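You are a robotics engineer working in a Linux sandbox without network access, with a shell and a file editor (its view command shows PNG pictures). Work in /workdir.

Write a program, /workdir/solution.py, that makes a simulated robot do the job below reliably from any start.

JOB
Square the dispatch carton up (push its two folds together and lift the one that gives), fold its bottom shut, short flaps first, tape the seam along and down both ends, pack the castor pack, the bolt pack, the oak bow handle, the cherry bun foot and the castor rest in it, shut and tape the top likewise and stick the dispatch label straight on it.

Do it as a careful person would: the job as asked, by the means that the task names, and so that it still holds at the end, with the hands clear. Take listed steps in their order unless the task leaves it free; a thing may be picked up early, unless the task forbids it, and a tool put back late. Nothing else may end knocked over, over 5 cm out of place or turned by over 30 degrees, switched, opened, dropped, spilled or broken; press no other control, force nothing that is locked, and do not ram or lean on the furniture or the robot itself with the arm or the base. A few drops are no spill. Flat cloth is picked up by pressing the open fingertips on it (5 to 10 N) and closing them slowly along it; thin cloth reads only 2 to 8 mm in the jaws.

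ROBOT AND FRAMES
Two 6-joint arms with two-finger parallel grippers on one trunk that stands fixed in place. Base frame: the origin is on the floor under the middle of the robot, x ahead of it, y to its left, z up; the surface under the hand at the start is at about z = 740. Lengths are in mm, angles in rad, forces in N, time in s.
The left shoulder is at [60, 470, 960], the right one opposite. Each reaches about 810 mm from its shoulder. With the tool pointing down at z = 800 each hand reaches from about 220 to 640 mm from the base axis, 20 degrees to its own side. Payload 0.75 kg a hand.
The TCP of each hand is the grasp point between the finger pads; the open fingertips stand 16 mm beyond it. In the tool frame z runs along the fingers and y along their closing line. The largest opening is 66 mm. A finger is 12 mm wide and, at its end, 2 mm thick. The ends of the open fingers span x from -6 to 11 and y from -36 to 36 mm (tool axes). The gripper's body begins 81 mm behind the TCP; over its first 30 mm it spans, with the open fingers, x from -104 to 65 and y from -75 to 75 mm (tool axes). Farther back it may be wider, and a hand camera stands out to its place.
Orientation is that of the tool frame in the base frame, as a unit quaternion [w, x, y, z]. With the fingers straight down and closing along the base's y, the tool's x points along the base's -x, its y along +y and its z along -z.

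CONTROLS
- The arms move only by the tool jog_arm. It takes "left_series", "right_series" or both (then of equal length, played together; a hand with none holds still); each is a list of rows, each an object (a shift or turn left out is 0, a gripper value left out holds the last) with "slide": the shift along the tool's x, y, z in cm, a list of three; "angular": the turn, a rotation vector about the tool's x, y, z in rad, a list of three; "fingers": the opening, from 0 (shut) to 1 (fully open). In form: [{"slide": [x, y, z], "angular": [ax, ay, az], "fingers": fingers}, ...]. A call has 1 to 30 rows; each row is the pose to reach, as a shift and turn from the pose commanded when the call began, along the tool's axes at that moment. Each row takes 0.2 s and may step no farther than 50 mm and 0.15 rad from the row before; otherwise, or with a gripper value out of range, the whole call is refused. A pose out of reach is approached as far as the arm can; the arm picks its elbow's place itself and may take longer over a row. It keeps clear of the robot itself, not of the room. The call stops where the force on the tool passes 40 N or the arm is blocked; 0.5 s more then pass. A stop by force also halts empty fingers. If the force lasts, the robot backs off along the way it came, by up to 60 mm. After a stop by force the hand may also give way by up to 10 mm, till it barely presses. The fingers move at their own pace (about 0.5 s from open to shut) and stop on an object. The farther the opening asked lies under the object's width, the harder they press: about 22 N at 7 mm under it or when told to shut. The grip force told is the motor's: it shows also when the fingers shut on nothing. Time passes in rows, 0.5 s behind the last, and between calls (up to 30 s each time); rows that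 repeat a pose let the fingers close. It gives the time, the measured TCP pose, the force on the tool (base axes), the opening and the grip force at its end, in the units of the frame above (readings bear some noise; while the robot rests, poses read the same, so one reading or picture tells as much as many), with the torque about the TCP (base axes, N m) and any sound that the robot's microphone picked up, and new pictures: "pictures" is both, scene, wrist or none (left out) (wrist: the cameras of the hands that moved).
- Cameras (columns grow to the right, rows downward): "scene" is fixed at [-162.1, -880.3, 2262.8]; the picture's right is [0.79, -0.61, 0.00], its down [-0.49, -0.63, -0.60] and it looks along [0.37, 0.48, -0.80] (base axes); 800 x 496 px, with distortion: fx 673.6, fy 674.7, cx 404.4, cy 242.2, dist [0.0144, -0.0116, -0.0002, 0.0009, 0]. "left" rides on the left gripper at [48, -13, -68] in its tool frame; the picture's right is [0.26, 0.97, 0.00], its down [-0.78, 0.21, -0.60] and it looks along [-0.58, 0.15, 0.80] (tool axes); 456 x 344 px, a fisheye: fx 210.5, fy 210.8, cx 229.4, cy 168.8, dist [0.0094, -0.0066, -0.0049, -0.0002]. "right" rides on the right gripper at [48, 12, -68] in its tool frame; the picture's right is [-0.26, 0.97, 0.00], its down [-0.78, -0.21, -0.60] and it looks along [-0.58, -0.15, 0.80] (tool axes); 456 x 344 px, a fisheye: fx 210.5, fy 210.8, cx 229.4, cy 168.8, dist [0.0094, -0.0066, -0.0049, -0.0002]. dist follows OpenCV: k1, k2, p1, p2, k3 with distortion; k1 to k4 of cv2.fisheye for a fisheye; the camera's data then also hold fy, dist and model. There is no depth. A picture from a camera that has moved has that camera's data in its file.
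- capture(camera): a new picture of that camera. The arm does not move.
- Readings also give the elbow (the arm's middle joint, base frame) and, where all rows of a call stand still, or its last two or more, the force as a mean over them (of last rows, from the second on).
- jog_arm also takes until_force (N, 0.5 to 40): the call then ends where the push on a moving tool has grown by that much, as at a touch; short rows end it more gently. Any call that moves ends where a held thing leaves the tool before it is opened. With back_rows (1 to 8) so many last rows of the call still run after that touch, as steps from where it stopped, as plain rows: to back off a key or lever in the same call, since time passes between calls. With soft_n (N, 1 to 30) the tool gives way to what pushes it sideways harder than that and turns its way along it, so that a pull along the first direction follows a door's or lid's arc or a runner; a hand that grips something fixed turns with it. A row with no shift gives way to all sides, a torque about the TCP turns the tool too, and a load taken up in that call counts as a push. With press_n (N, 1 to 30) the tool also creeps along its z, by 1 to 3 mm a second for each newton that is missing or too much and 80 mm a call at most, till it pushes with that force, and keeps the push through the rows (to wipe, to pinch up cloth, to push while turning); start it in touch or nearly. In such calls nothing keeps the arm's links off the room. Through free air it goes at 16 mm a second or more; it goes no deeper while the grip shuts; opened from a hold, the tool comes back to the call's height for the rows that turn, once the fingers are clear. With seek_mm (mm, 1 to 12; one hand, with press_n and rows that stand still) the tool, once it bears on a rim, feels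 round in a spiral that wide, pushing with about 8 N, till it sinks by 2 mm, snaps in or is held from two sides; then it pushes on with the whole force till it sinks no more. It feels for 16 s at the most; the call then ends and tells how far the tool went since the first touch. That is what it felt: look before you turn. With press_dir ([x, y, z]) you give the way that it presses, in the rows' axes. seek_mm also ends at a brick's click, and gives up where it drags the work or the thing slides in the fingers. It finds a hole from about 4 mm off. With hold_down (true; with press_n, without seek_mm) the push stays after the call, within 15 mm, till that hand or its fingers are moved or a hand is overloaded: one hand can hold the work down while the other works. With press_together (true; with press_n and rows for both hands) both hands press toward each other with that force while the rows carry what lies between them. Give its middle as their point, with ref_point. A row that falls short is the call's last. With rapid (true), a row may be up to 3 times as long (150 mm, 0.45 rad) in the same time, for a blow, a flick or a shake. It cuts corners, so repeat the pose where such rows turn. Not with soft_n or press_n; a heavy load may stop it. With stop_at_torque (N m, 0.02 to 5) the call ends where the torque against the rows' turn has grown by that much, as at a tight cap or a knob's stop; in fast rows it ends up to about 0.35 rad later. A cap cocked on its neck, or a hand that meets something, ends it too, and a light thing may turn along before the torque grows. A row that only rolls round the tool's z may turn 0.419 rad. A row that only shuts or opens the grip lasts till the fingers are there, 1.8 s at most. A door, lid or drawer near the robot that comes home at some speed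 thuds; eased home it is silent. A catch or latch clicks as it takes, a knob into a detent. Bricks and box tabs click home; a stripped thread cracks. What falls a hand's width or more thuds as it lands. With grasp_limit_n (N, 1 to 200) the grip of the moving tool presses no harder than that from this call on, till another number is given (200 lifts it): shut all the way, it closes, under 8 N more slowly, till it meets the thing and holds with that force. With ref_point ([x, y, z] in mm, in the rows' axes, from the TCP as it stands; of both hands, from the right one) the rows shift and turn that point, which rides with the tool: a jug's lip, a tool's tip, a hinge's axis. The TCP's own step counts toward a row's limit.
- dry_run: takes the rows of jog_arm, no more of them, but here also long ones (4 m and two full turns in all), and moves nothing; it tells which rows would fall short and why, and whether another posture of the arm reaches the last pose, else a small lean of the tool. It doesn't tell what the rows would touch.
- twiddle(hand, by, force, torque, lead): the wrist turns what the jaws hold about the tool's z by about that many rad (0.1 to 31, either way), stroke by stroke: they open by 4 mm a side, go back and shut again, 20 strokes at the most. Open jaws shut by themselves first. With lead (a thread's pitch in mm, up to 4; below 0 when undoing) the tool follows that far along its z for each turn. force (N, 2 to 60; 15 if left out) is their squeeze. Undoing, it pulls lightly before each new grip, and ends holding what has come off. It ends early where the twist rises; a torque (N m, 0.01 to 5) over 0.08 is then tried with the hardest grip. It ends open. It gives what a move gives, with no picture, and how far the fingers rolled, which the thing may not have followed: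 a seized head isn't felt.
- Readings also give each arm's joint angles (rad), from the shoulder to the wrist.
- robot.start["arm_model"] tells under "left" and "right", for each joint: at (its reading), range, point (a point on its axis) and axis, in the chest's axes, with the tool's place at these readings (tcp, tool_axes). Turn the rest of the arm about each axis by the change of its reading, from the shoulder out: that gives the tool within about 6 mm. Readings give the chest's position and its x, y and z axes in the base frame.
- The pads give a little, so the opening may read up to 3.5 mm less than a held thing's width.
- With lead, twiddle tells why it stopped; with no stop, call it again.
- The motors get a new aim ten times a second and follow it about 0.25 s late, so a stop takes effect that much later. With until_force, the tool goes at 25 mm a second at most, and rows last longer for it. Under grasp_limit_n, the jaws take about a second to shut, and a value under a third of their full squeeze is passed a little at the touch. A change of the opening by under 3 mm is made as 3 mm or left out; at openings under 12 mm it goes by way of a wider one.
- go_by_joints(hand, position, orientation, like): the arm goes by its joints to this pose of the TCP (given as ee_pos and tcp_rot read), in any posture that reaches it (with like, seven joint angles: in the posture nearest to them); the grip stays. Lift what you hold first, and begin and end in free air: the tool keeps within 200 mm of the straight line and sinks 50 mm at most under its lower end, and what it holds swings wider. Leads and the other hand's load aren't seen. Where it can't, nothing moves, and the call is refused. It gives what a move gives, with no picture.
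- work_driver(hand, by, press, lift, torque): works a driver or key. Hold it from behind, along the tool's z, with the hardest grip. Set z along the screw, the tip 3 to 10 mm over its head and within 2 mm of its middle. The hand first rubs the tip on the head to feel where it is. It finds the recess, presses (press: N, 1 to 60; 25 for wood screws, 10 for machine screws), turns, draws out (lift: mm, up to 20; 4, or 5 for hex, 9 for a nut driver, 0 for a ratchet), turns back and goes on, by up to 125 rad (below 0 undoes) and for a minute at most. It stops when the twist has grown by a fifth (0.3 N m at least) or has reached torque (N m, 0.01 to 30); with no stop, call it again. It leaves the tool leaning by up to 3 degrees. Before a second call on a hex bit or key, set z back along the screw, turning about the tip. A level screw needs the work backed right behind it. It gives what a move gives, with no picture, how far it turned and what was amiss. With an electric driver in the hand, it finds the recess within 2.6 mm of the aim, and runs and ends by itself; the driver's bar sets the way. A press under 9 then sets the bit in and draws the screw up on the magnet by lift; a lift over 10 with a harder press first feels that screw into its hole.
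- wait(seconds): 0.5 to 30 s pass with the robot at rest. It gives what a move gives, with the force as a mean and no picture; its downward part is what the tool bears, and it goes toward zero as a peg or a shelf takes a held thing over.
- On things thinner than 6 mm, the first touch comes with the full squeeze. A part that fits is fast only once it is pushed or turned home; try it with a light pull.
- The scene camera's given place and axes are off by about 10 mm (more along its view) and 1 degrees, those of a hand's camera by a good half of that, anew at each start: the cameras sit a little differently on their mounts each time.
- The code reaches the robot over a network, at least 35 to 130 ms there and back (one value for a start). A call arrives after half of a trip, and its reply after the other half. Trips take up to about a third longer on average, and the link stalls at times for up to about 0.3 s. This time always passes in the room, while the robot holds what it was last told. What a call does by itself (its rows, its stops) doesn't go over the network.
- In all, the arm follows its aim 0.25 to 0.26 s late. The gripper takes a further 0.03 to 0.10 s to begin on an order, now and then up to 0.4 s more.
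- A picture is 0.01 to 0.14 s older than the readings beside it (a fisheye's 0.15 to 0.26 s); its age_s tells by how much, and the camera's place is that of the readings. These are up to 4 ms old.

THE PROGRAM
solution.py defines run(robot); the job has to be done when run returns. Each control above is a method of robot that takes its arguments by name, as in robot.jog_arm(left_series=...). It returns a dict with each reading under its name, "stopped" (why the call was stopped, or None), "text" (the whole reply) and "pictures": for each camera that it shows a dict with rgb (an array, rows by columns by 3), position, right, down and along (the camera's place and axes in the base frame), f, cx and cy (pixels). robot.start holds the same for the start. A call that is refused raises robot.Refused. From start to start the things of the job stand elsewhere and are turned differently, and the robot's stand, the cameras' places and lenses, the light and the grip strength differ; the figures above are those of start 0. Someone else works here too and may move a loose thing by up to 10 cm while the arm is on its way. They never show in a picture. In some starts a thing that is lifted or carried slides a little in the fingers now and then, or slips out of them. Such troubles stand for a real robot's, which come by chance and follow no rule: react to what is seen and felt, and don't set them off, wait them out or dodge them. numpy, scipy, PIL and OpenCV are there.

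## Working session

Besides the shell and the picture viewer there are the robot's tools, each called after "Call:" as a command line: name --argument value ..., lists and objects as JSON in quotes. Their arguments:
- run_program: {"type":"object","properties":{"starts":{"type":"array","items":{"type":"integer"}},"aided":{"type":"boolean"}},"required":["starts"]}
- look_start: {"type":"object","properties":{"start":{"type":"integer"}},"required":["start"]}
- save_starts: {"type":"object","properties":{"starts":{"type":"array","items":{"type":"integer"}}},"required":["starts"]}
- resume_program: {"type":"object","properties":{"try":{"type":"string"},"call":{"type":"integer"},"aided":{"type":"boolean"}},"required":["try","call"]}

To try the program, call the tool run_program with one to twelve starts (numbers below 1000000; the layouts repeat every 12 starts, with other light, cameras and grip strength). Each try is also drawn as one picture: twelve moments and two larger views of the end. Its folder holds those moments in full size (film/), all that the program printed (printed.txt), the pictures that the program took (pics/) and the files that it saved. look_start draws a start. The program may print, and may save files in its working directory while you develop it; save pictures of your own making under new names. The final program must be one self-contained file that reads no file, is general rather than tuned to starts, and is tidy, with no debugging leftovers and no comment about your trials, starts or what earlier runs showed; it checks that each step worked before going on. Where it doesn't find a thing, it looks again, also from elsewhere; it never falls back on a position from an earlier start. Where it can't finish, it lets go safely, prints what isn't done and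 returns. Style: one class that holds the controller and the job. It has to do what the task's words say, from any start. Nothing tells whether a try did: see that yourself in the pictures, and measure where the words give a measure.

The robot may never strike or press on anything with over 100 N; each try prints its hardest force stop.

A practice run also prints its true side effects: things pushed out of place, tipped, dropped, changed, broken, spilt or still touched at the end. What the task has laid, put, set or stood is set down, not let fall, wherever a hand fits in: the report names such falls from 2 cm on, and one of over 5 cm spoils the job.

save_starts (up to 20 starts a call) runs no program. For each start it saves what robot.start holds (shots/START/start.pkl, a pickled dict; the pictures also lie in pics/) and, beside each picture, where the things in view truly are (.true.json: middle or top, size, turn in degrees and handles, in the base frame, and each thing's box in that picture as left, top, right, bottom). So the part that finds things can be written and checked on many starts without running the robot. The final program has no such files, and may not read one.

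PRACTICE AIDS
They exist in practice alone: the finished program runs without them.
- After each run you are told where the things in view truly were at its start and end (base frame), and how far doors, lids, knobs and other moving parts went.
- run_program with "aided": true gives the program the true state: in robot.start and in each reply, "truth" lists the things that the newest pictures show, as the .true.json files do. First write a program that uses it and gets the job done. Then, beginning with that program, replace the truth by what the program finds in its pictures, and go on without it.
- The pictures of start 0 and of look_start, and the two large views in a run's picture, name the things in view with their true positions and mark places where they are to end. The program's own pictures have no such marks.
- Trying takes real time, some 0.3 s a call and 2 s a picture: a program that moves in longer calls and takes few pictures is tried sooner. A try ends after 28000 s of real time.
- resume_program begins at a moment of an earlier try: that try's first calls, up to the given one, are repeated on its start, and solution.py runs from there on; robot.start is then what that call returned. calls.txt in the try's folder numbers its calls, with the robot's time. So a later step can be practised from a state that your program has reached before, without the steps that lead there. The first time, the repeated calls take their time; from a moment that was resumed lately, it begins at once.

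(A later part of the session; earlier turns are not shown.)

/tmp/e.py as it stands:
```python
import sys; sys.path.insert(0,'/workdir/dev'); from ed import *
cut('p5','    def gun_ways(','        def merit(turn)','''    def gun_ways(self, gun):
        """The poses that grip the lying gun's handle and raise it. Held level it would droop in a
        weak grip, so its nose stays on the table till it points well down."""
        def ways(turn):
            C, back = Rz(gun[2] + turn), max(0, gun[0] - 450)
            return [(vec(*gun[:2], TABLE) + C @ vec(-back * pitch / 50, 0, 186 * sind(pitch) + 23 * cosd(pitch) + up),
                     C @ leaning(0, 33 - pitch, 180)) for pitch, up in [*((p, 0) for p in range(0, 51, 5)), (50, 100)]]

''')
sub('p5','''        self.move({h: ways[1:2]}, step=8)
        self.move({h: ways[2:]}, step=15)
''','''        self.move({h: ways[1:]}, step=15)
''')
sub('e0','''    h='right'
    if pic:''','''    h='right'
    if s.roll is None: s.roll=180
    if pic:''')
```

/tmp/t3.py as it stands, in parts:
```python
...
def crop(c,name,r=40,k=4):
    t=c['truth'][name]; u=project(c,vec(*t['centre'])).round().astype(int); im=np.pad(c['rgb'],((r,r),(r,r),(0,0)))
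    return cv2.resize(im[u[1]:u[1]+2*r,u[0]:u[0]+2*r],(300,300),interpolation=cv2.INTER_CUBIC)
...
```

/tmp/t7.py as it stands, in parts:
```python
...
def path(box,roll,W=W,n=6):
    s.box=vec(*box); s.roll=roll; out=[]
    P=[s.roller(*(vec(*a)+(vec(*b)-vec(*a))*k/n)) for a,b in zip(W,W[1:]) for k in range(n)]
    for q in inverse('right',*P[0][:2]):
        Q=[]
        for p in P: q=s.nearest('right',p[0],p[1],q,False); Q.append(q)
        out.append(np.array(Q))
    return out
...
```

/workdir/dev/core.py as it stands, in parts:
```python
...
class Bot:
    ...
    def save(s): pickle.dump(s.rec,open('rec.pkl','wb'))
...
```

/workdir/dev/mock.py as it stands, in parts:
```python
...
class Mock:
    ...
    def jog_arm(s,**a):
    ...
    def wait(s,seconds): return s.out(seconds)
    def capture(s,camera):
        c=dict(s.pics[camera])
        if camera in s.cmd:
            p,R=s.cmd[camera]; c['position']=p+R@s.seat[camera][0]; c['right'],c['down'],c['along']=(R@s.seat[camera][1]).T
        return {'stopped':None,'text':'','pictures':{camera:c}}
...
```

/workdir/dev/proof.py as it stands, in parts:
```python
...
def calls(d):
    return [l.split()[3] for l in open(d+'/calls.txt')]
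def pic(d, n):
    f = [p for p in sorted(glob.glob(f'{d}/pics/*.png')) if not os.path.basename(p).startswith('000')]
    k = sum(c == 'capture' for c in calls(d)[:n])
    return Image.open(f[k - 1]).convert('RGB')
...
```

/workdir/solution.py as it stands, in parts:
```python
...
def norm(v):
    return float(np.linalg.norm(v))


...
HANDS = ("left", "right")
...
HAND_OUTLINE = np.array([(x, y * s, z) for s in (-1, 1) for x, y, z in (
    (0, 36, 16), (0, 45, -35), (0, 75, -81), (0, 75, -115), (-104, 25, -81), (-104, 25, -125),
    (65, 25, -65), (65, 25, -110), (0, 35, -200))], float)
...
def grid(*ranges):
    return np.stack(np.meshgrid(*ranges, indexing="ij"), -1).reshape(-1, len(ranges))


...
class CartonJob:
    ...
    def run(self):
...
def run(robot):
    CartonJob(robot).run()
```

View /tmp/s.png

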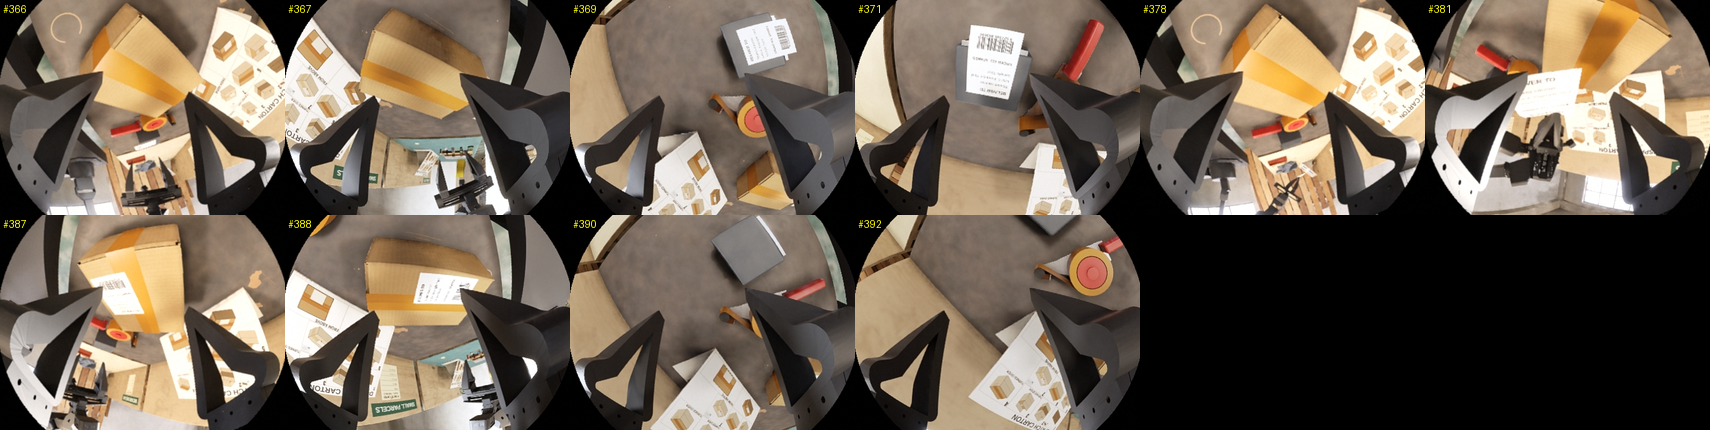

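```bash
cd /workdir && grep -h hangs runs/*/log.txt 2>/dev/null | tail -50; cat dev/zdev.py | head -120
```

```text
   hangs [8.2 9.1] 2.2 q0.64
   hangs [1.3 1.8] -0.1 q0.77
   hangs [0.5 1.3] 0.6 q0.83
   hangs [5.4 6.4] 0.4 q0.83
   hangs [8.8 1.5] 0.3 q0.77
   hangs [1.1 1.3] 0.7 q0.78
   hangs [2.  1.5] 0.8 q0.68
   hangs [1.6 1.1] -0.0 q0.79
   hangs [4.1 6. ] 0.5 q0.69
   hangs [12.8  9. ] 2.0 q0.65
   hangs [3.1 1.1] 1.1 q0.94
   hangs [1.6 1.3] 1.1 q0.76
   hangs [0.2 2.2] 0.7 q0.79
   hangs [4.3 5.3] 1.2 q0.71
   hangs [3.  4.2] 0.7 q0.79
   hangs [7.8 5. ] 1.1 q0.80
   hangs [11.1  5.7] 0.6 q0.79
   hangs [-1.8  0.6] -0.0 q0.80
   hangs [9.7 6.8] 1.2 q0.66
   hangs [-2.2  0.3] 1.1 q0.91
   hangs [7.3 3.6] 0.2 q0.78
   hangs [-4.   0.1] 0.5 q0.62
   hangs [4.3 3.2] 0.4 q0.79
   hangs [0.9 2.3] 0.0 q0.80
   hangs [4.4 2.2] 0.6 q0.73
   hangs [10.8  7.7] 1.5 q0.78
   hangs [8.4 6.1] 0.8 q0.78
   hangs [9.3 4.8] 0.9 q0.77
   hangs [-1.9  0.8] 0.2 q0.79
   hangs [ 2.  -1.6] 1.2 q0.78
   hangs [11.2  8.4] 2.4 q0.64
   hangs [5.3 2.3] 0.7 q0.79
   hangs [6.1 0.7] -0.3 q0.79
   hangs [1.5 0.9] 0.6 q0.75
   hangs [7.1 1.7] -0.0 q0.78
   hangs [0.9 2. ] 0.1 q0.79
   hangs [5.1 3.1] 0.4 q0.74
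   hangs [10.5  6.8] 1.7 q0.76
   hangs [2.1 2.6] 1.3 q0.86
   hangs [9.2 7.4] 1.5 q0.65
   hangs [2.6 3.1] -0.0 q0.79

import pickle, os, sys, traceback, time
np.set_printoptions(precision=1, suppress=True, linewidth=200)
GUNS={k:(t['centre'][0]-38,t['centre'][1]-18,t['yaw']) for k,t in pickle.load(open('/workdir/dev/guns.pkl','rb')).items()}
class Dev(CartonJob):
    mock=property(lambda s:type(s.robot).__name__=='Mock')
    def T(s): return {k:t for k,t in s.truth.items() if t['t']==s.now['t']}
    def ang(s):
        T=s.T(); return next((T[k]['now'] if k!='back wall' else 180-T[k]['now'] for k in('left wall','right wall','back wall') if k in T),-1)
    def __init__(s,robot):
        s.n=0; s.f=open('log.txt','w'); s.rec=[]; s.quiet=False; s.vn=0; s.robot=robot; s.now=dict(robot.start); s.truth={}
        if s.now['t']>0:
            sn=[pickle.load(open(f,'rb')) for f in open('/workdir/dev/resume.txt').read().split()[-6:][::-1]]
            d=lambda x:abs(x[0]['t']-s.now['t'])+sum(norm(vec(*x[0][h+'_ee_pos'])-s.now[h+'_ee_pos']) for h in HANDS)
            sn=min(sn,key=d); s.contact={h:np.zeros(3) for h in HANDS}; s.rack=0.; s.spots={}; s.heard=[]; s.flaws=[]; s.packed=0; s.__dict__.update({k:v for k,v in sn[1].items() if k not in('rim','bulk')}); s.packed=s.packed or {}; s.gun_grip=s.gun_grip if s.gun_grip is None else np.r_[s.gun_grip,0][:5]; s.P('resumed',s.n,round(d(sn),1))
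        else: super().__init__(robot)
        s.upd(robot.start)
    def upd(s,r):
        for t in r.get('truth') or []:
            k=t['name'].replace('dispatch ','').replace('carton ',''); o=s.truth.get(k)
            if o and 'now' not in t and k!='inside' and s.now['t']-o['t']<9 and norm(vec(*t['centre'])-o['centre'])>12 and min(norm(s.pose(h)[0]-c) for h in HANDS for c in (t['centre'],o['centre']))>(260 if k=='carton' else 110) and not(k in[i.name for i in ITEMS] and norm(vec(*t['centre'][:2])-s.box[:2])<150): s.P('  MOVED',s.n,k,o['centre'],t['centre'])
            s.truth[k]=dict(t,t=s.now['t'])
    def joints(s,h): return s.plan[h] if s.mock and h in s.plan else super().joints(h)
    def fit_box(s,*a,**k):
        if s.mock: s.former=None; return True
        return super().fit_box(*a,**k)
    def bare_spots(s):
        r=super().bare_spots(); return 0 if s.mock else r
    def measure_gun(s,*a,**k):
        if not s.mock: return super().measure_gun(*a,**k)
        p,R=s.pose('right'); return s.on_box(p+R@s.gun[0])
    def measure_label(s): return (0,0) if s.mock else super().measure_label()
    def label_skew(s):
        try: return super().label_skew()
        except Trouble:
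            if s.mock: return 0
            raise
    def let_go(s):
        s.P('Traceback',*[f'{f.name}:{f.lineno}' for f in traceback.extract_tb(sys.exc_info()[2])],repr(sys.exc_info()[1])); super().let_go()
    def pick(s,item):
        s.item=item.grip; super().pick(item)
    def fit_item(s,cams,item,x,*a):
        if not s.mock:
            r=super().fit_item(cams,item,x,*a); t=s.T().get(item.name)
            if t and r[1]>.55 and len(cams)==1: s.P('   item',s.n,item.name[:8],r[0],'q%.2f'%r[1],'err',r[0][:2]-t['centre'][:2],'%.1f'%wrap(r[0][2]-t['yaw'],180))
            return r
        t=s.truth[item.name]; return s.__dict__.get('pulled',{}).get(item.name,vec(*t['centre'][:2],t['yaw'])),1
    def locate(s,cams,model,x,*a):
        if not s.mock: return super().locate(cams,model,x,*a)
        if model is gun_solids: return vec(*GUNS.get(s.layout,(450,-360,0))),1
        if model is flat_solids: return x,1
        t=s.truth['label']; return vec(*t['centre'][:2],t['yaw']+90),1
    layout=property(lambda s:s.robot.layout)
    def calibrate(s):
        if not s.mock:
            f=super().calibrate(); s.P('cal',f,*[np.degrees(x) for x in s.offset.values()]); return f
        b=s.truth['front bottom flap']; a=wrap(heading(b['axis'])-90,180); return vec(*(vec(*b['centre'])+Rz(a)@X*94)[:2],a)
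    @property
    def tb(s):
        try: s._tb=s.truebox()
        except Exception: pass
        return s.__dict__.get('_tb',s.box)
    def pull_closer(s,item,spot,far):
        r=super().pull_closer(item,spot,far); s.__dict__.setdefault('pulled',{})[item.name]=r; return r
    def width(s,h): return max(super().width(h),22 if h=='right' else s.__dict__.get('item',0)) if s.mock else super().width(h)
    def truebox(s):
        if s.mock: return s.box
        T=s.T(); c=vec(*T['carton']['centre'][:2]); a=Rz(T['carton']['yaw'])@X; hd=s.box[2]+wrap(heading(a)-s.box[2],180); n=(Rz(hd)@Y)[:2]
        w=[vec(*T[k]['centre'][:2]) for k in('left wall','right wall','back wall') if k in T]
        n=n*np.sign((w[0]-c)@n); m=c+87*n
        if 'back wall' in T: m=(c+T['back wall']['centre'][:2])/2
        return vec(*(m+s.gauge),hd)
    gauge=vec(0,0)
    def snap(s):
        if s.mock: return
        d={k:v for k,v in s.__dict__.items() if k not in('robot','f','rec','now') and not callable(v)}
        os.makedirs('snaps',exist_ok=True); pickle.dump(({k:v for k,v in s.now.items() if k!='pictures'},d),open('snaps/%d.pkl'%s.n,'wb'))
    def P(s,*a): print(*a,file=s.f,flush=True)
    def call(s,name,**a):
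        r=super().call(name,**a); s.n+=1; s.upd(r); s.rec.append({k:v for k,v in r.items() if k!='pictures'})
        extra=[l for l in r['text'].split('\n') if l and not l.startswith(('left_','right_','t:','chest')) and 'joints allow' not in l and 'stops so far' not in l]
        if extra and name!='capture': s.P('  >>',s.n,' | '.join(extra)[:150])
        return r
    def as_view(s,h,pic):
        v=super().as_view(h,pic); v['truth']={k:t for k,t in s.truth.items() if t['t']==s.now['t']}; v['n']=s.n
        os.makedirs('views',exist_ok=True); pickle.dump((v,s.offset,s.mount),open('views/%03d_%s.pkl'%(s.n,h[0]),'wb'))
        return v
    def tr(s):
        T={k:t for k,t in s.truth.items() if t['t']==s.now['t']}; o=''
        if 'carton' in T: c=T['carton']; o+=f"C{c['centre']} y{c['yaw']} t{c['tilt']} "
        o+='a=%.1f '%s.ang()
        for k,t in sorted(T.items()):
            if 'now' in t and 'wall' not in k and abs(t['now'])>2: o+=''.join(w[0]+(w[1] if w in('back','bottom') else '') for w in k.split()[:2])+f"={t['now']:.0f} "
        return o.replace('.0','')
    def show(s,tag='',hs=()):
        o=f'[{s.n}] {tag} t={s.now["t"]:.1f} '+s.tr()
        for h in hs:
            h={'l':'left','r':'right'}[h[0]]
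            p,R=s.pose(h); c,C=s.goal[h][:2]
            o+=f'\n    {h[0]} p={p} e={p-c} re={np.degrees(rotvec(R@C.T))} F={s.force(h)} g={s.width(h)}'
        s.P(o); s.snap()
    def play(s,*a,**k):
        super().play(*a,**k); ok=True
        if s.mock: s.P('  mock',s.n,*[f'{h[0]}:{np.degrees(s.plan[h]).round().astype(int).tolist()} m{np.degrees(joint_margin(s.plan[h])):.0f}' for h in a[0]])
        if ok: s.rec[-1]['cmd']=dict(s.sent)
        s.snap()
        return ok
def logged(name):
    f=getattr(Dev,name)
    def g(s,*a,**k):
        r=f(s,*a,**k); s.show(name); return r
    setattr(Dev,name,g)
for name in 'square_up tumble shift fold_short_flaps fold_long_flaps seal pack label'.split(): logged(name)
def run(robot):
    s=Dev(robot); t=time.time()
    try: exp(s)
    except Exception: s.P('Traceback',*[f'{f.name}:{f.lineno}' for f in traceback.extract_tb(sys.exc_info()[2])],repr(sys.exc_info()[1]))
    s.P('real %.0f s, sim %.0f s'%(time.time()-t,s.now['t'])); pickle.dump(s.rec,open('rec.pkl','wb'))
```

```bash
cd /workdir && cat > /tmp/lab.py <<'E'
import sys; sys.path.insert(0,'/workdir/dev')
from proof import *
import numpy as np
ds=sorted(glob.glob('runs/111_start*'))+sorted(glob.glob('runs/109_start*'))
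ims=[]
for d in ds:
    c=calls(d)
    s=''.join({'capture':'c','jog_arm':'j','wait':'w'}.get(k,'o') for k in c)
    caps=[i+1 for i,k in enumerate(s) if k=='c']
    if d.endswith('112'): n=381
    elif d.endswith('115') or d.endswith('t99'): continue
    else: n=caps[-4]
    im=pic(d,n).resize((304,229),Image.LANCZOS); ImageDraw.Draw(im).text((3,3),f'{d[-3:]} #{n}',fill=(255,0,0)); ims.append(im)
C=6
M=Image.new('RGB',(C*304,-(-len(ims)//C)*229))
for k,im in enumerate(ims): M.paste(im,(k%C*304,k//C*229))
M.save('/tmp/s.png')
E
python3 /tmp/lab.py
```

```text
(no output)
```

View /tmp/s.png

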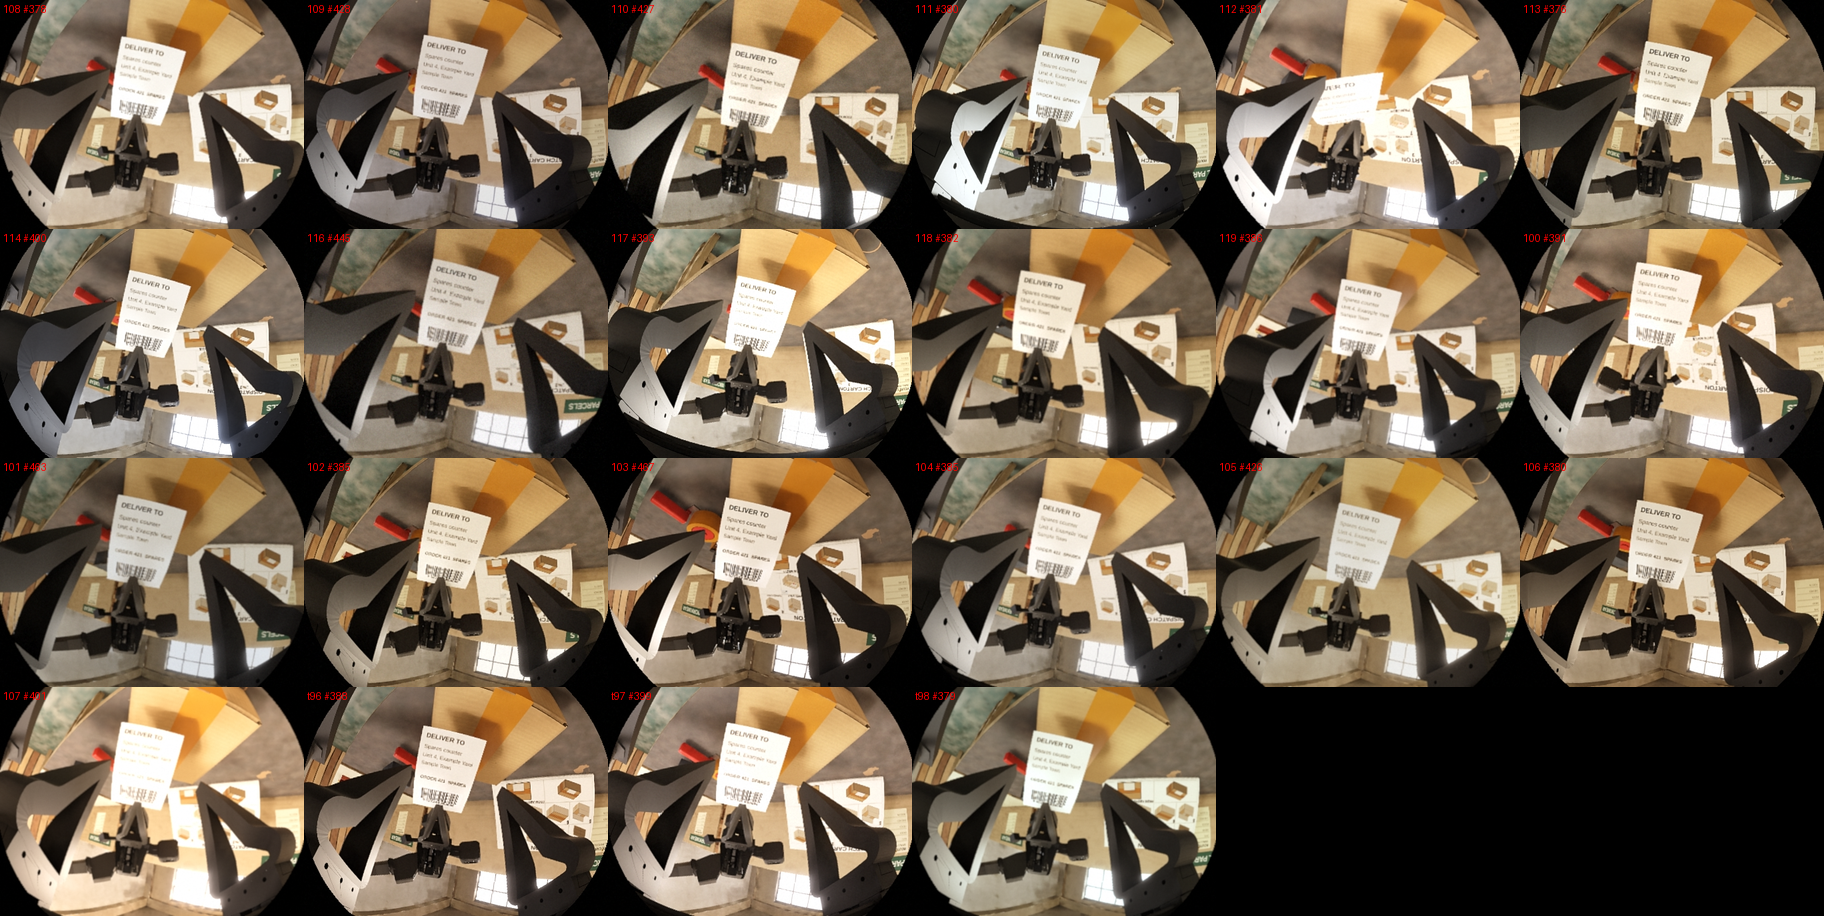

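```bash
cd /workdir && python3 - <<'E'
import sys; sys.path.insert(0,'/workdir/dev')
from proof import *
a=pic('runs/111_start112',381).crop((60,40,330,290)).resize((810,750),Image.LANCZOS)
b=pic('runs/109_start100',391).crop((60,40,330,290)).resize((810,750),Image.LANCZOS)
M=Image.new('RGB',(1620,750)); M.paste(a,(0,0)); M.paste(b,(810,0)); M.save('/tmp/s.png')
E
sed -n 368,392p runs/111_start112/calls.txt; ls runs/111_start112/film
```

```text
368 739.4 s jog_arm
369 739.5 s capture
370 742.2 s jog_arm
371 742.4 s capture
372 745.6 s jog_arm
373 747.1 s jog_arm
374 748.3 s jog_arm
375 750.2 s jog_arm
376 754.4 s jog_arm
377 755.5 s jog_arm
378 755.6 s capture
379 762.5 s jog_arm
380 765.7 s jog_arm
381 765.8 s capture
382 768.3 s jog_arm
383 769.2 s go_by_joints
384 770.0 s go_by_joints
385 776.7 s jog_arm
386 777.8 s jog_arm
387 777.9 s capture
388 778.0 s capture
389 780.9 s jog_arm
390 781.0 s capture
391 782.8 s jog_arm
392 782.9 s capture
00_0s.png
01_27s.png
02_66s.png
03_100s.png
04_140s.png
05_214s.png
06_268s.png
07_376s.png
08_467s.png
09_581s.png
10_794s.png
11_856s.png
```

View /tmp/s.png

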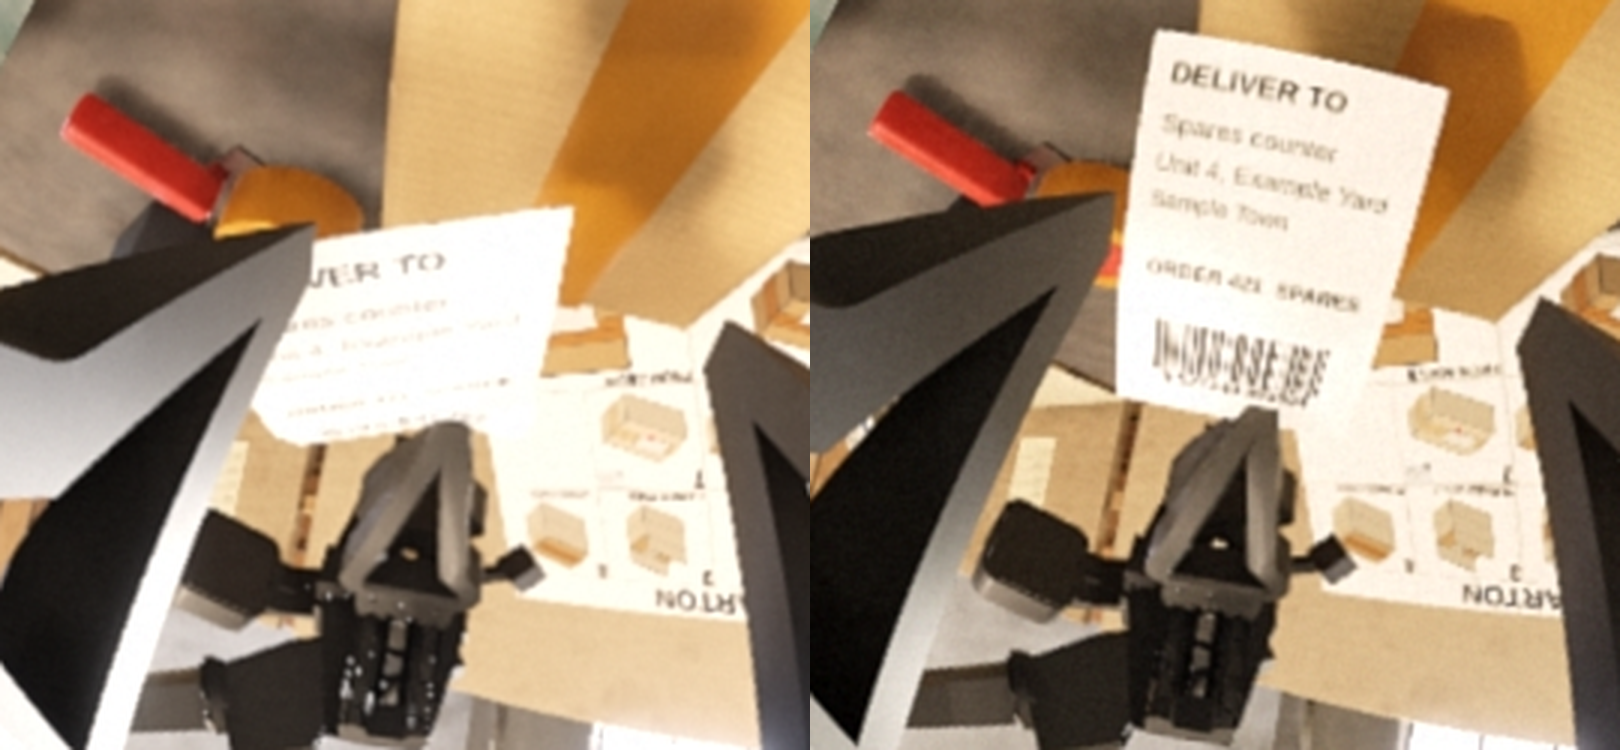

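```bash
cd /workdir && grep -h -A1 'find label' runs/*/log.txt | grep -v '^--' | paste - - | awk '{print}' | cut -c1-170 | tail -45; cat dev/mock.py; cat dev/mall; cat dev/e.py dev/e0.py; cat dev/mk.sh
```

```text
   near [ 525.1 -491.5    0.2] 1.0	   find label [ 426.2 -531.3   14.3] 0.9736842105263158
   near [ 423.6 -530.    14. ] 1.0	   find label [ 581.6 -527.1   -3.5] 1.0
   near [ 581.4 -526.2   -3.5] 0.9333333333333333	   find label [ 628.7 -518.7   -1.7] 1.0
   near [ 631.3 -517.4   -1.8] 1.0	   find label [ 405.9 -524.6    5.3] 0.98
   near [ 403.  -522.3    5.1] 0.9868421052631579	   find label [ 579.7 -478.3    1.4] 0.9850746268656716
   near [ 580.5 -477.7    1.2] 1.0	   find label [ 552.2 -513.8    2.2] 0.9868421052631579
   near [ 551.8 -512.9    2. ] 1.0	   find label [ 440.2 -544.6   27.5] 0.9736842105263158
   near [ 438.8 -543.9   27.5] 1.0	   find label [ 461.7 -497.5    5.2] 0.9666666666666667
   near [ 460.1 -496.9    5. ] 1.0	   find label [ 676.7 -505.2    8.6] 1.0
   near [ 677.8 -505.4    7.9] 0.9726027397260274	   find label [ 608.6 -396.6   -4.6] 0.9701492537313433
   near [ 608.4 -392.7   -4.7] 1.0	   find label [ 729.1 -459.2   16.6] 1.0
   near [ 733.  -458.3   16.4] 1.0	   find label [ 440.6 -543.8   27.7] 0.9594594594594594
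   near [ 439.4 -542.3   27.6] 1.0	   find label [ 402.7 -524.8    5. ] 0.9523809523809523
   near [ 401.5 -523.8    5. ] 1.0	   find label [ 628.5 -520.4   -1.9] 0.9852941176470589
   near [ 628.7 -519.9   -2. ] 1.0	   find label [ 610.1 -395.3   -4.3] 0.984375
   near [ 609.4 -392.7   -4.5] 0.9857142857142858	   find label [ 730.7 -460.2   16.5] 1.0
   near [ 734.1 -459.9   16.3] 0.9868421052631579	   find label [ 525.4 -494.9    0.1] 0.9868421052631579
   near [ 523.8 -493.2   -0. ] 1.0	   find label [ 440.2 -543.9   27.8] 0.9452054794520548
   near [ 438.7 -543.3   27.6] 1.0	   find label [ 462.2 -499.     5.2] 0.9682539682539683
   near [ 460.1 -496.8    5. ] 0.9868421052631579	   find label [ 424.2 -532.3   14.2] 0.9736842105263158
   near [ 421.6 -530.4   14.2] 0.9868421052631579	   find label [ 675.4 -508.2    8.3] 1.0
   near [ 678.2 -507.5    8.5] 0.9861111111111112	   find label [ 404.3 -525.1    5.2] 0.9594594594594594
   near [ 402.2 -522.6    4.9] 1.0	   find label [ 627.7 -520.2   -1.8] 1.0
   near [ 630.1 -519.3   -1.9] 1.0	   find label [ 579.3 -480.4    1.1] 1.0
   near [ 579.1 -480.3    1.1] 0.9868421052631579	   find label [ 608.8 -397.1   -4.6] 0.9649122807017544
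   near [ 609.1 -392.4   -4.4] 0.9210526315789473	   find label [ 549.4 -515.3    1.9] 0.9868421052631579
   near [ 550.3 -513.6    1.8] 1.0	   find label [ 727.7 -459.7   16.7] 0.9807692307692307
   near [ 733.2 -457.8   16.5] 1.0	   find label [ 524.6 -494.6   -0. ] 0.9868421052631579
   near [ 524.5 -491.4    0. ] 0.9863013698630136	   find label [ 440.4 -544.4   27.5] 0.9577464788732394
   near [ 438.8 -543.7   27.5] 1.0	   find label [ 462.2 -498.5    5.3] 0.9846153846153847
   near [ 460.4 -497.5    4.9] 1.0	   find label [ 425.  -530.5   14.1] 0.9736842105263158
   near [ 423.7 -530.1   14.1] 1.0	   find label [ 675.2 -504.6    8.7] 1.0
   near [ 678.3 -505.5    8.6] 1.0	   find label [ 580.2 -528.2   -3.5] 1.0
   near [ 580.7 -527.2   -3.6] 1.0	   find label [ 403.8 -525.     5.3] 0.9811320754716981
   near [ 402.1 -523.     5.1] 1.0	   find label [ 626.7 -522.8   -1.8] 1.0
   near [ 628.3 -520.3   -2.1] 0.9855072463768116	   find label [ 577.5 -480.8    1.1] 0.9855072463768116
   near [ 577.8 -480.2    0.9] 1.0	   find label [ 609.  -397.2   -4.6] 0.9846153846153847
   near [ 608.7 -394.2   -4.6] 1.0	   find label [ 550.5 -514.4    1.9] 0.9736842105263158
   near [ 549.8 -513.2    1.8] 1.0	   find label [ 730.2 -459.6   16.6] 1.0
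   near [ 733.5 -458.    16.4] 1.0	   find label [ 524.5 -493.     0.1] 0.9868421052631579
   near [ 523.3 -492.5    0.1] 0.9605263157894737	   find label [ 441.5 -543.2   27.8] 0.9736842105263158
   near [ 440.  -542.7   27.7] 0.9868421052631579	   find label [ 580.  -528.4   -3.6] 1.0
   near [ 579.7 -527.    -3.9] 0.9733333333333334	   find label [ 404.4 -523.5    5.3] 0.958904109589041
   near [ 401.8 -523.     5.1] 1.0	   find label [ 579.6 -480.1    1.2] 1.0
   near [ 579.8 -480.4    1.4] 1.0	
"""mock.py START | mock.py RUNDIR CALL : kinematics only"""
import sys,os,pickle,json,glob,numpy as np
sys.path.insert(0,'/workdir'); import solution as S
from scipy.spatial.transform import Rotation as Rot
class Refused(Exception): pass
class Mock:
    mock=True; Refused=Refused
    def __init__(s,a):
        k=a[0] if len(a)==1 else str(int(a[0].rstrip('/').split('start')[-1].split('_')[0])%12)
        s.layout=int(k); s.start=pickle.load(open(f'/workdir/shots/{k}/start.pkl','rb')); s.pics=s.start['pictures']
        s.start['truth']=list({t['name']:t for f in glob.glob(f'/workdir/shots/{k}/pics/*.true.json') for t in json.load(open(f))['things']}.values())
        s.cmd={}; s.seat={}
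        for h in S.HANDS:
            p,R=s.pose(h); c=s.pics[h]; s.seat[h]=(R.T@(c['position']-p),R.T@np.array([c['right'],c['down'],c['along']]).T)
        if len(a)>1: f=f'{a[0]}/snaps/{a[1]}.pkl'; open('/workdir/dev/resume.txt','a').write(f+'\n'); sn=pickle.load(open(f,'rb')); s.start={**sn[0],'pictures':{}}
        s.now=dict(s.start); s.cmd={h:s.pose(h) for h in S.HANDS}
        if len(a)>1: s.cmd=dict(sn[1]['sent'])
    def pose(s,h):
        w,x,y,z=s.start[h+'_tcp_rot']; return np.array(s.start[h+'_ee_pos']),Rot.from_quat([x,y,z,w]).as_matrix()
    def put(s,h,p,R,q=None):
        q=S.CartonJob.nearest(h,p,R,np.delete(np.array(s.now[h+'_joint angles']),2) if q is None else q,False)
        x,y,z,w=Rot.from_matrix(R).as_quat(); s.now.update({h+'_ee_pos':list(p),h+'_tcp_rot':[w,x,y,z],h+'_joint angles':list(np.insert(q,2,0))})
    def out(s,dt,**k): s.now['t']+=dt; return {**s.now,'stopped':None,'text':'','pictures':{},'heard':'rip, snap',**k}
    def jog_arm(s,**a):
        for h in S.HANDS:
            rows=a.get(h+'_series')
            if not rows: continue
            assert len(rows)<=30; n=len(rows); p0,R0=last=s.cmd[h]
            for r in rows:
                p,R=p0+R0@np.array(r['slide'])*10,R0@S.rot(r['angular'])
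                assert S.norm(p-last[0])<=50 and S.norm(S.rotvec(R@last[1].T))<=.15; last=p,R; s.put(h,p,R); s.now[h+'_grip_width']=r['fingers']*66
            s.cmd[h]=last
        return s.out(.2*n+.6)
    def go_by_joints(s,hand,position,orientation,like):
        w,x,y,z=orientation; s.cmd[hand]=np.array(position),Rot.from_quat([x,y,z,w]).as_matrix(); s.put(hand,*s.cmd[hand],np.delete(np.array(like),2)); return s.out(2)
    def wait(s,seconds): return s.out(seconds)
    def capture(s,camera):
        c=dict(s.pics[camera])
        if camera in s.cmd:
            p,R=s.cmd[camera]; c['position']=p+R@s.seat[camera][0]; c['right'],c['down'],c['along']=(R@s.seat[camera][1]).T
        return {'stopped':None,'text':'','pictures':{camera:c}}
a=[os.path.abspath(sys.argv[1]),sys.argv[2]] if len(sys.argv)>2 else sys.argv[1:]
m=Mock(a); os.makedirs('/tmp/mock',exist_ok=True); os.chdir('/tmp/mock'); S.run(m)
t=open('log.txt').read(); print(*[l for l in t.split('\n') if 'Traceback' in l or '!!' in l][:3],t.split('\n')[-2])
#!/bin/bash
cd /workdir; for k in ${@:-0 1 2 3 4 5 6 7 8 9 10 11}; do echo -n "$k "; python3 dev/mock.py $k | tail -1; done
def exp(s):
    s.run()

    def init_job(self): pass
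    def showgun(s,tag): G(s,tag,False)
    def showfit(s,cams,model,best):
        if s.mock: return
        s.P('   fit',s.n,best[0],'q%.2f'%best[1],'err',best[0][:3]-s.truebox() if 'carton' in s.T() and any(k+' wall' in s.T() for k in('left','right','back')) else None,*[fit([c],model,best[0],TAN,vec(30,30,10,.1))[0][:3]-best[0][:3] for c in cams if len(cams)>1])
def see(s,tag):
    s.call('capture',camera='scene'); s.show(tag)
def G(s,tag,pic=True):
    h='right'
    if s.roll is None: s.roll=180
    if pic: s.call('capture',camera='scene')
    g=s.truth.get('red tape gun',dict(centre=(0,0,0),handles=[(1,1,1)])); p,R=s.pose(h); c=R.T@(vec(*g['centre'])-p); k=R.T@(vec(*g['handles'][0])-p)
    tb=s.tb
    d=c-k; u=unit(d*vec(1,0,1)); tw=np.degrees(np.arctan2(-d[1],norm(d[[0,2]])))-10.8
    ut=u*cosd(tw)-Y*sind(tw); vt=-Y*cosd(tw)-u*sind(tw); rt=k+236*ut-33*vt
    s.snap(); B=Rz(-s.box[2]); m=B@(p+R@s.gun[0]-vec(*s.box[:2],TABLE+s.rim)) if hasattr(s,'gun') else ''
    s.P(s.n,tag,'g%.0f tw%.1f'%(np.degrees(np.arctan2(u[0],u[2])),tw),'true',(Rz(-tb[2])@(vec(*g['handles'][0])+R@(rt-k)-vec(*tb[:2],TABLE+s.rim))).round(),'model',np.round(m) if len(m) else '','F',B@s.force(h))
    if s.mock: u=vec(sind(67),0,cosd(67)); rt=180*u+33*Y
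    return rt, np.column_stack([u,-Y,np.cross(u,-Y)])
def IT(s):
    try: b=s.truebox()
    except Exception: return 'no box'
    S=Rz(b[2]); return ' | '.join(f"{n.split()[-1][0]+n[0]} {(S.T@(vec(*t['centre'])-vec(*b[:2],TABLE))).round().astype(int).tolist()} y{wrap(t['yaw']-b[2],180):.0f} t{t['tilt']}" for n,t in s.T().items() if n in [i.name for i in ITEMS] and norm(vec(*t['centre'][:2])-s.box[:2])<150)
def LB(s,tag,pic=True):
    if pic: s.call('capture',camera='scene')
    t=s.T().get('label'); b=s.tb; B=Rz(-s.box[2]); o=vec(*s.box[:2],TABLE+s.rim)
    s.P(s.n,tag,*[f'{h[0]} {(B@(s.tip(h)-o)).round()} F{(B@s.force(h)).round()}' for h in HANDS],'label',t and ((Rz(-b[2])@(vec(*t['centre'])-vec(*b[:2],TABLE+s.rim))).round(),round(wrap(t['yaw']+90-b[2],180)),t['tilt']))
def ITS(s):
    if s.mock: return ''
    s.call('capture',camera='scene'); a=IT(s)
    if 'ho' not in a: s.call('capture',camera='left'); a=IT(s)
    return a+' tip %s'%(s.on_box(s.tip('left'))+s.rim*Z).round()+' F%s'%(Rz(-s.box[2])@s.force('left')).round()
#!/bin/bash
cd /workdir/dev; cat p?.py e0.py ${1:-e.py} zdev.py > ../solution.py; python3 -m py_compile ../solution.py && echo ok
```

```bash
cd /workdir && cat > dev/e_x.py <<'E'
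def exp(s):
    play=s.play; log=[]
    def spy(paths,*a,**k):
        fr=[f.name for f in traceback.extract_stack()]
        if 'lay_label' in fr and 'swing' in fr and not s.label_laid:
            n=max(len(p) for p in paths.values())
            for i in range(n):
                w={h:(paths[h][min(i,len(paths[h])-1)] if h in paths else s.goal[h]) for h in HANDS}
                (p,R),(q,Q)=w['right'][:2],w['left'][:2]
                lab=p+grid([-38,0,38],[0],[16,50,80,116])@R.T
                fin=q+grid([0],[-36,36],[16,-10,-40])@Q.T
                fin=np.vstack([fin,q+HAND_OUTLINE@Q.T])
                log.append((np.linalg.norm(lab[:,None]-fin[None],axis=2).min(),len(log)))
        return play(paths,*a,**k)
    s.play=spy
    s.run()
    print('roll',s.label_roll,'rows',len(log),'min %.0f at %d'%min(log),'end %.0f'%log[-1][0])
E
sh dev/mk.sh e_x.py; for k in 0 1 2 3 4 5 6 7 8 9 10 11; do echo -n "$k "; python3 dev/mock.py $k | grep roll; done; cp keep/final_v4.py solution.py
```

```text
ok
0 roll 90 rows 30 min 69 at 29 end 69
1 roll 90 rows 16 min 69 at 15 end 69
2 roll 90 rows 18 min 69 at 17 end 69
3 roll 90 rows 27 min 69 at 26 end 69
4 roll -90 rows 42 min 69 at 41 end 69
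5 roll 90 rows 28 min 69 at 27 end 69
6 roll 90 rows 26 min 69 at 25 end 69
7 roll 90 rows 19 min 69 at 18 end 69
8 roll 90 rows 30 min 69 at 29 end 69
9 roll 90 rows 16 min 69 at 15 end 69
10 roll 90 rows 26 min 69 at 25 end 69
11 roll 90 rows 15 min 69 at 14 end 69
```

```bash
cd /workdir && cmp solution.py keep/final_v4.py && cat > solution.py <<'E'
from PIL import Image
def run(robot):
    def shot(tag):
        for c in ("left", "right", "scene"):
            r = robot.capture(camera=c)
            Image.fromarray(r["pictures"][c]["rgb"]).save(f"{tag}_{c}.png")
        print(tag, [(t["name"], t["centre"], t.get("tilt"), t.get("yaw")) for t in r.get("truth") or [] if "label" in t["name"]])
    s = robot.start
    print({k: s[k] for k in s if k.endswith(("ee_pos", "grip_width", "force"))})
    shot("a")
    robot.wait(seconds=3)
    shot("b")
    for k in range(3):
        robot.jog_arm(left_series=[{"slide": [0, 0, -1.0]}, {"slide": [0, 0, -2.0]}])
        shot("c%d" % k)
E
```

```text
(no output)
```

Call:
resume_program --try "111_start112" --call 380 --aided true

```text
start 112: the program ran to its end; ended at 776 s after 19 calls; force stops 0; side effects: spares label is still touched; picture: runs/112_start112/film.png
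truly, at the start (base frame, mm): dispatch carton middle [408.0, 36.0, 742.0], turned -96.0 degrees; castor pack middle [517.0, 269.0, 757.0], turned 110.0 degrees; dispatch carton inside top [363.0, 40.0, 828.0], turned -96.0 degrees; bolt pack middle [626.0, 336.0, 755.0], turned -111.0 degrees; oak bow handle middle [408.0, 375.0, 755.0], turned 41.0 degrees; cherry bun foot middle [358.0, 230.0, 759.0], turned 155.0 degrees; castor rest middle [265.0, 303.0, 749.0], turned -136.0 degrees; dispatch label middle [411.0, -520.0, 815.0], turned -85.0 degrees; dispatch carton back bottom flap middle [297.0, -123.0, 752.0], turned to 0.0 degrees (shut 90.0, open 0.0); dispatch carton front bottom flap middle [314.0, 46.0, 742.0], turned to 0.0 degrees (shut 90.0, open 0.0); dispatch carton left bottom flap middle [322.0, 80.0, 749.0], turned to 0.0 degrees (shut 90.0, open 0.0); dispatch carton back wall middle [390.0, -133.0, 752.0], turned to 178.0 degrees (shut 90.0, open 0.0); dispatch carton left wall middle [411.0, 71.0, 749.0], turned to 2.0 degrees (shut 90.0, open 0.0); dispatch carton left top flap middle [501.0, 61.0, 749.0], turned to 0.0 degrees (shut 90.0, open 0.0); dispatch carton back top flap middle [483.0, -143.0, 752.0], turned to 0.0 degrees (shut 90.0, open 0.0); dispatch carton front top flap middle [501.0, 26.0, 742.0], turned to 0.0 degrees (shut 90.0, open 0.0)
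truly, at the end (base frame, mm): dispatch carton middle [479.0, 18.0, 792.0], turned -46.0 degrees; dispatch label middle [351.0, -65.0, 949.0], turned 51.0 degrees; dispatch carton back top flap middle [385.0, -72.0, 843.0], turned to 90.2 degrees (shut 90.0, open 0.0); dispatch carton right top flap middle [471.0, -98.0, 839.0], turned to 90.0 degrees (shut 90.0, open 0.0); dispatch carton front top flap middle [447.0, -12.0, 843.0], turned to 90.3 degrees (shut 90.0, open 0.0); dispatch carton left top flap middle [361.0, 15.0, 839.0], turned to 90.0 degrees (shut 90.0, open 0.0); dispatch carton back wall middle [354.0, -102.0, 792.0], turned to 90.1 degrees (shut 90.0, open 0.0); dispatch carton right wall middle [501.0, -130.0, 792.0], turned to 89.9 degrees (shut 90.0, open 0.0); dispatch carton left wall middle [331.0, 46.0, 792.0], turned to 89.9 degrees (shut 90.0, open 0.0); red tape gun middle [423.0, -349.0, 769.0], turned -3.0 degrees; leaflet middle [737.0, -101.0, 873.0], turned -89.0 degrees
truly, parts that move: dispatch carton back bottom flap turns from 90 (shut) to 0 (open) degrees: 0 at the start, -1.5 to 90.3 on the way, 90 at the end; dispatch carton front bottom flap turns from 90 (shut) to 0 (open) degrees: 0 at the start, -1.5 to 90.3 on the way, 90 at the end; dispatch carton left bottom flap turns from 90 (shut) to 0 (open) degrees: 0 at the start, 0 to 147.6 on the way, 89.7 at the end; dispatch carton back wall turns from 90 (shut) to 0 (open) degrees: 178 at the start, 45 to 178 on the way, 90.1 at the end; dispatch carton left wall turns from 90 (shut) to 0 (open) degrees: 2 at the start, 2 to 135 on the way, 89.9 at the end; dispatch carton left top flap turns from 90 (shut) to 0 (open) degrees: 0 at the start, 0 to 147.1 on the way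, 90 at the end; dispatch carton back top flap turns from 90 (shut) to 0 (open) degrees: 0 at the start, -3.6 to 90.3 on the way, 90.2 at the end; dispatch carton front top flap turns from 90 (shut) to 0 (open) degrees: 0 at the start, 0 to 90.3 on the way, 90.3 at the end
{'left_ee_pos': [303.2, -7.9, 971.1], 'left_force': [0.2, 2.6, -0.3], 'left_grip_width': 65.8, 'left_finger_force': 0.1, 'right_ee_pos': [410.9, -93.5, 970.3], 'right_force': [-3.2, -1.0, 0.1], 'right_grip_width': 0.0, 'right_finger_force': 22.7}
a [('dispatch label', [351.0, -65.0, 948.0], 21, 50.0)]
b [('dispatch label', [351.0, -65.0, 949.0], 22, 50.0)]
c0 [('dispatch label', [351.0, -65.0, 949.0], 22, 50.0)]
c1 [('dispatch label', [351.0, -65.0, 949.0], 22, 50.0)]
c2 [('dispatch label', [351.0, -65.0, 949.0], 22, 51.0)]
```

```bash
cd /workdir && cp keep/final_v4.py solution.py && ls runs/112_start112 && python3 - <<'E'
from PIL import Image
d='runs/112_start112/'
M=Image.new('RGB',(456*3+400,688))
for k,n in enumerate(['a_left','a_right','c2_left','c1_left','c2_right']):
    M.paste(Image.open(d+n+'.png'),(k%3*456,k//3*344))
s=Image.open(d+'c2_scene.png'); M.paste(s.crop((250,170,450,342)).resize((400,344),Image.LANCZOS),(456*3,0)); M.paste(s.resize((555,344)),(912,344))
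M.save('/tmp/s.png')
E
```

```text
a_left.png
a_right.png
a_scene.png
b_left.png
b_right.png
b_scene.png
c0_left.png
c0_right.png
c0_scene.png
c1_left.png
c1_right.png
c1_scene.png
c2_left.png
c2_right.png
c2_scene.png
calls.txt
film
film.png
pics
printed.txt
solution.py
```

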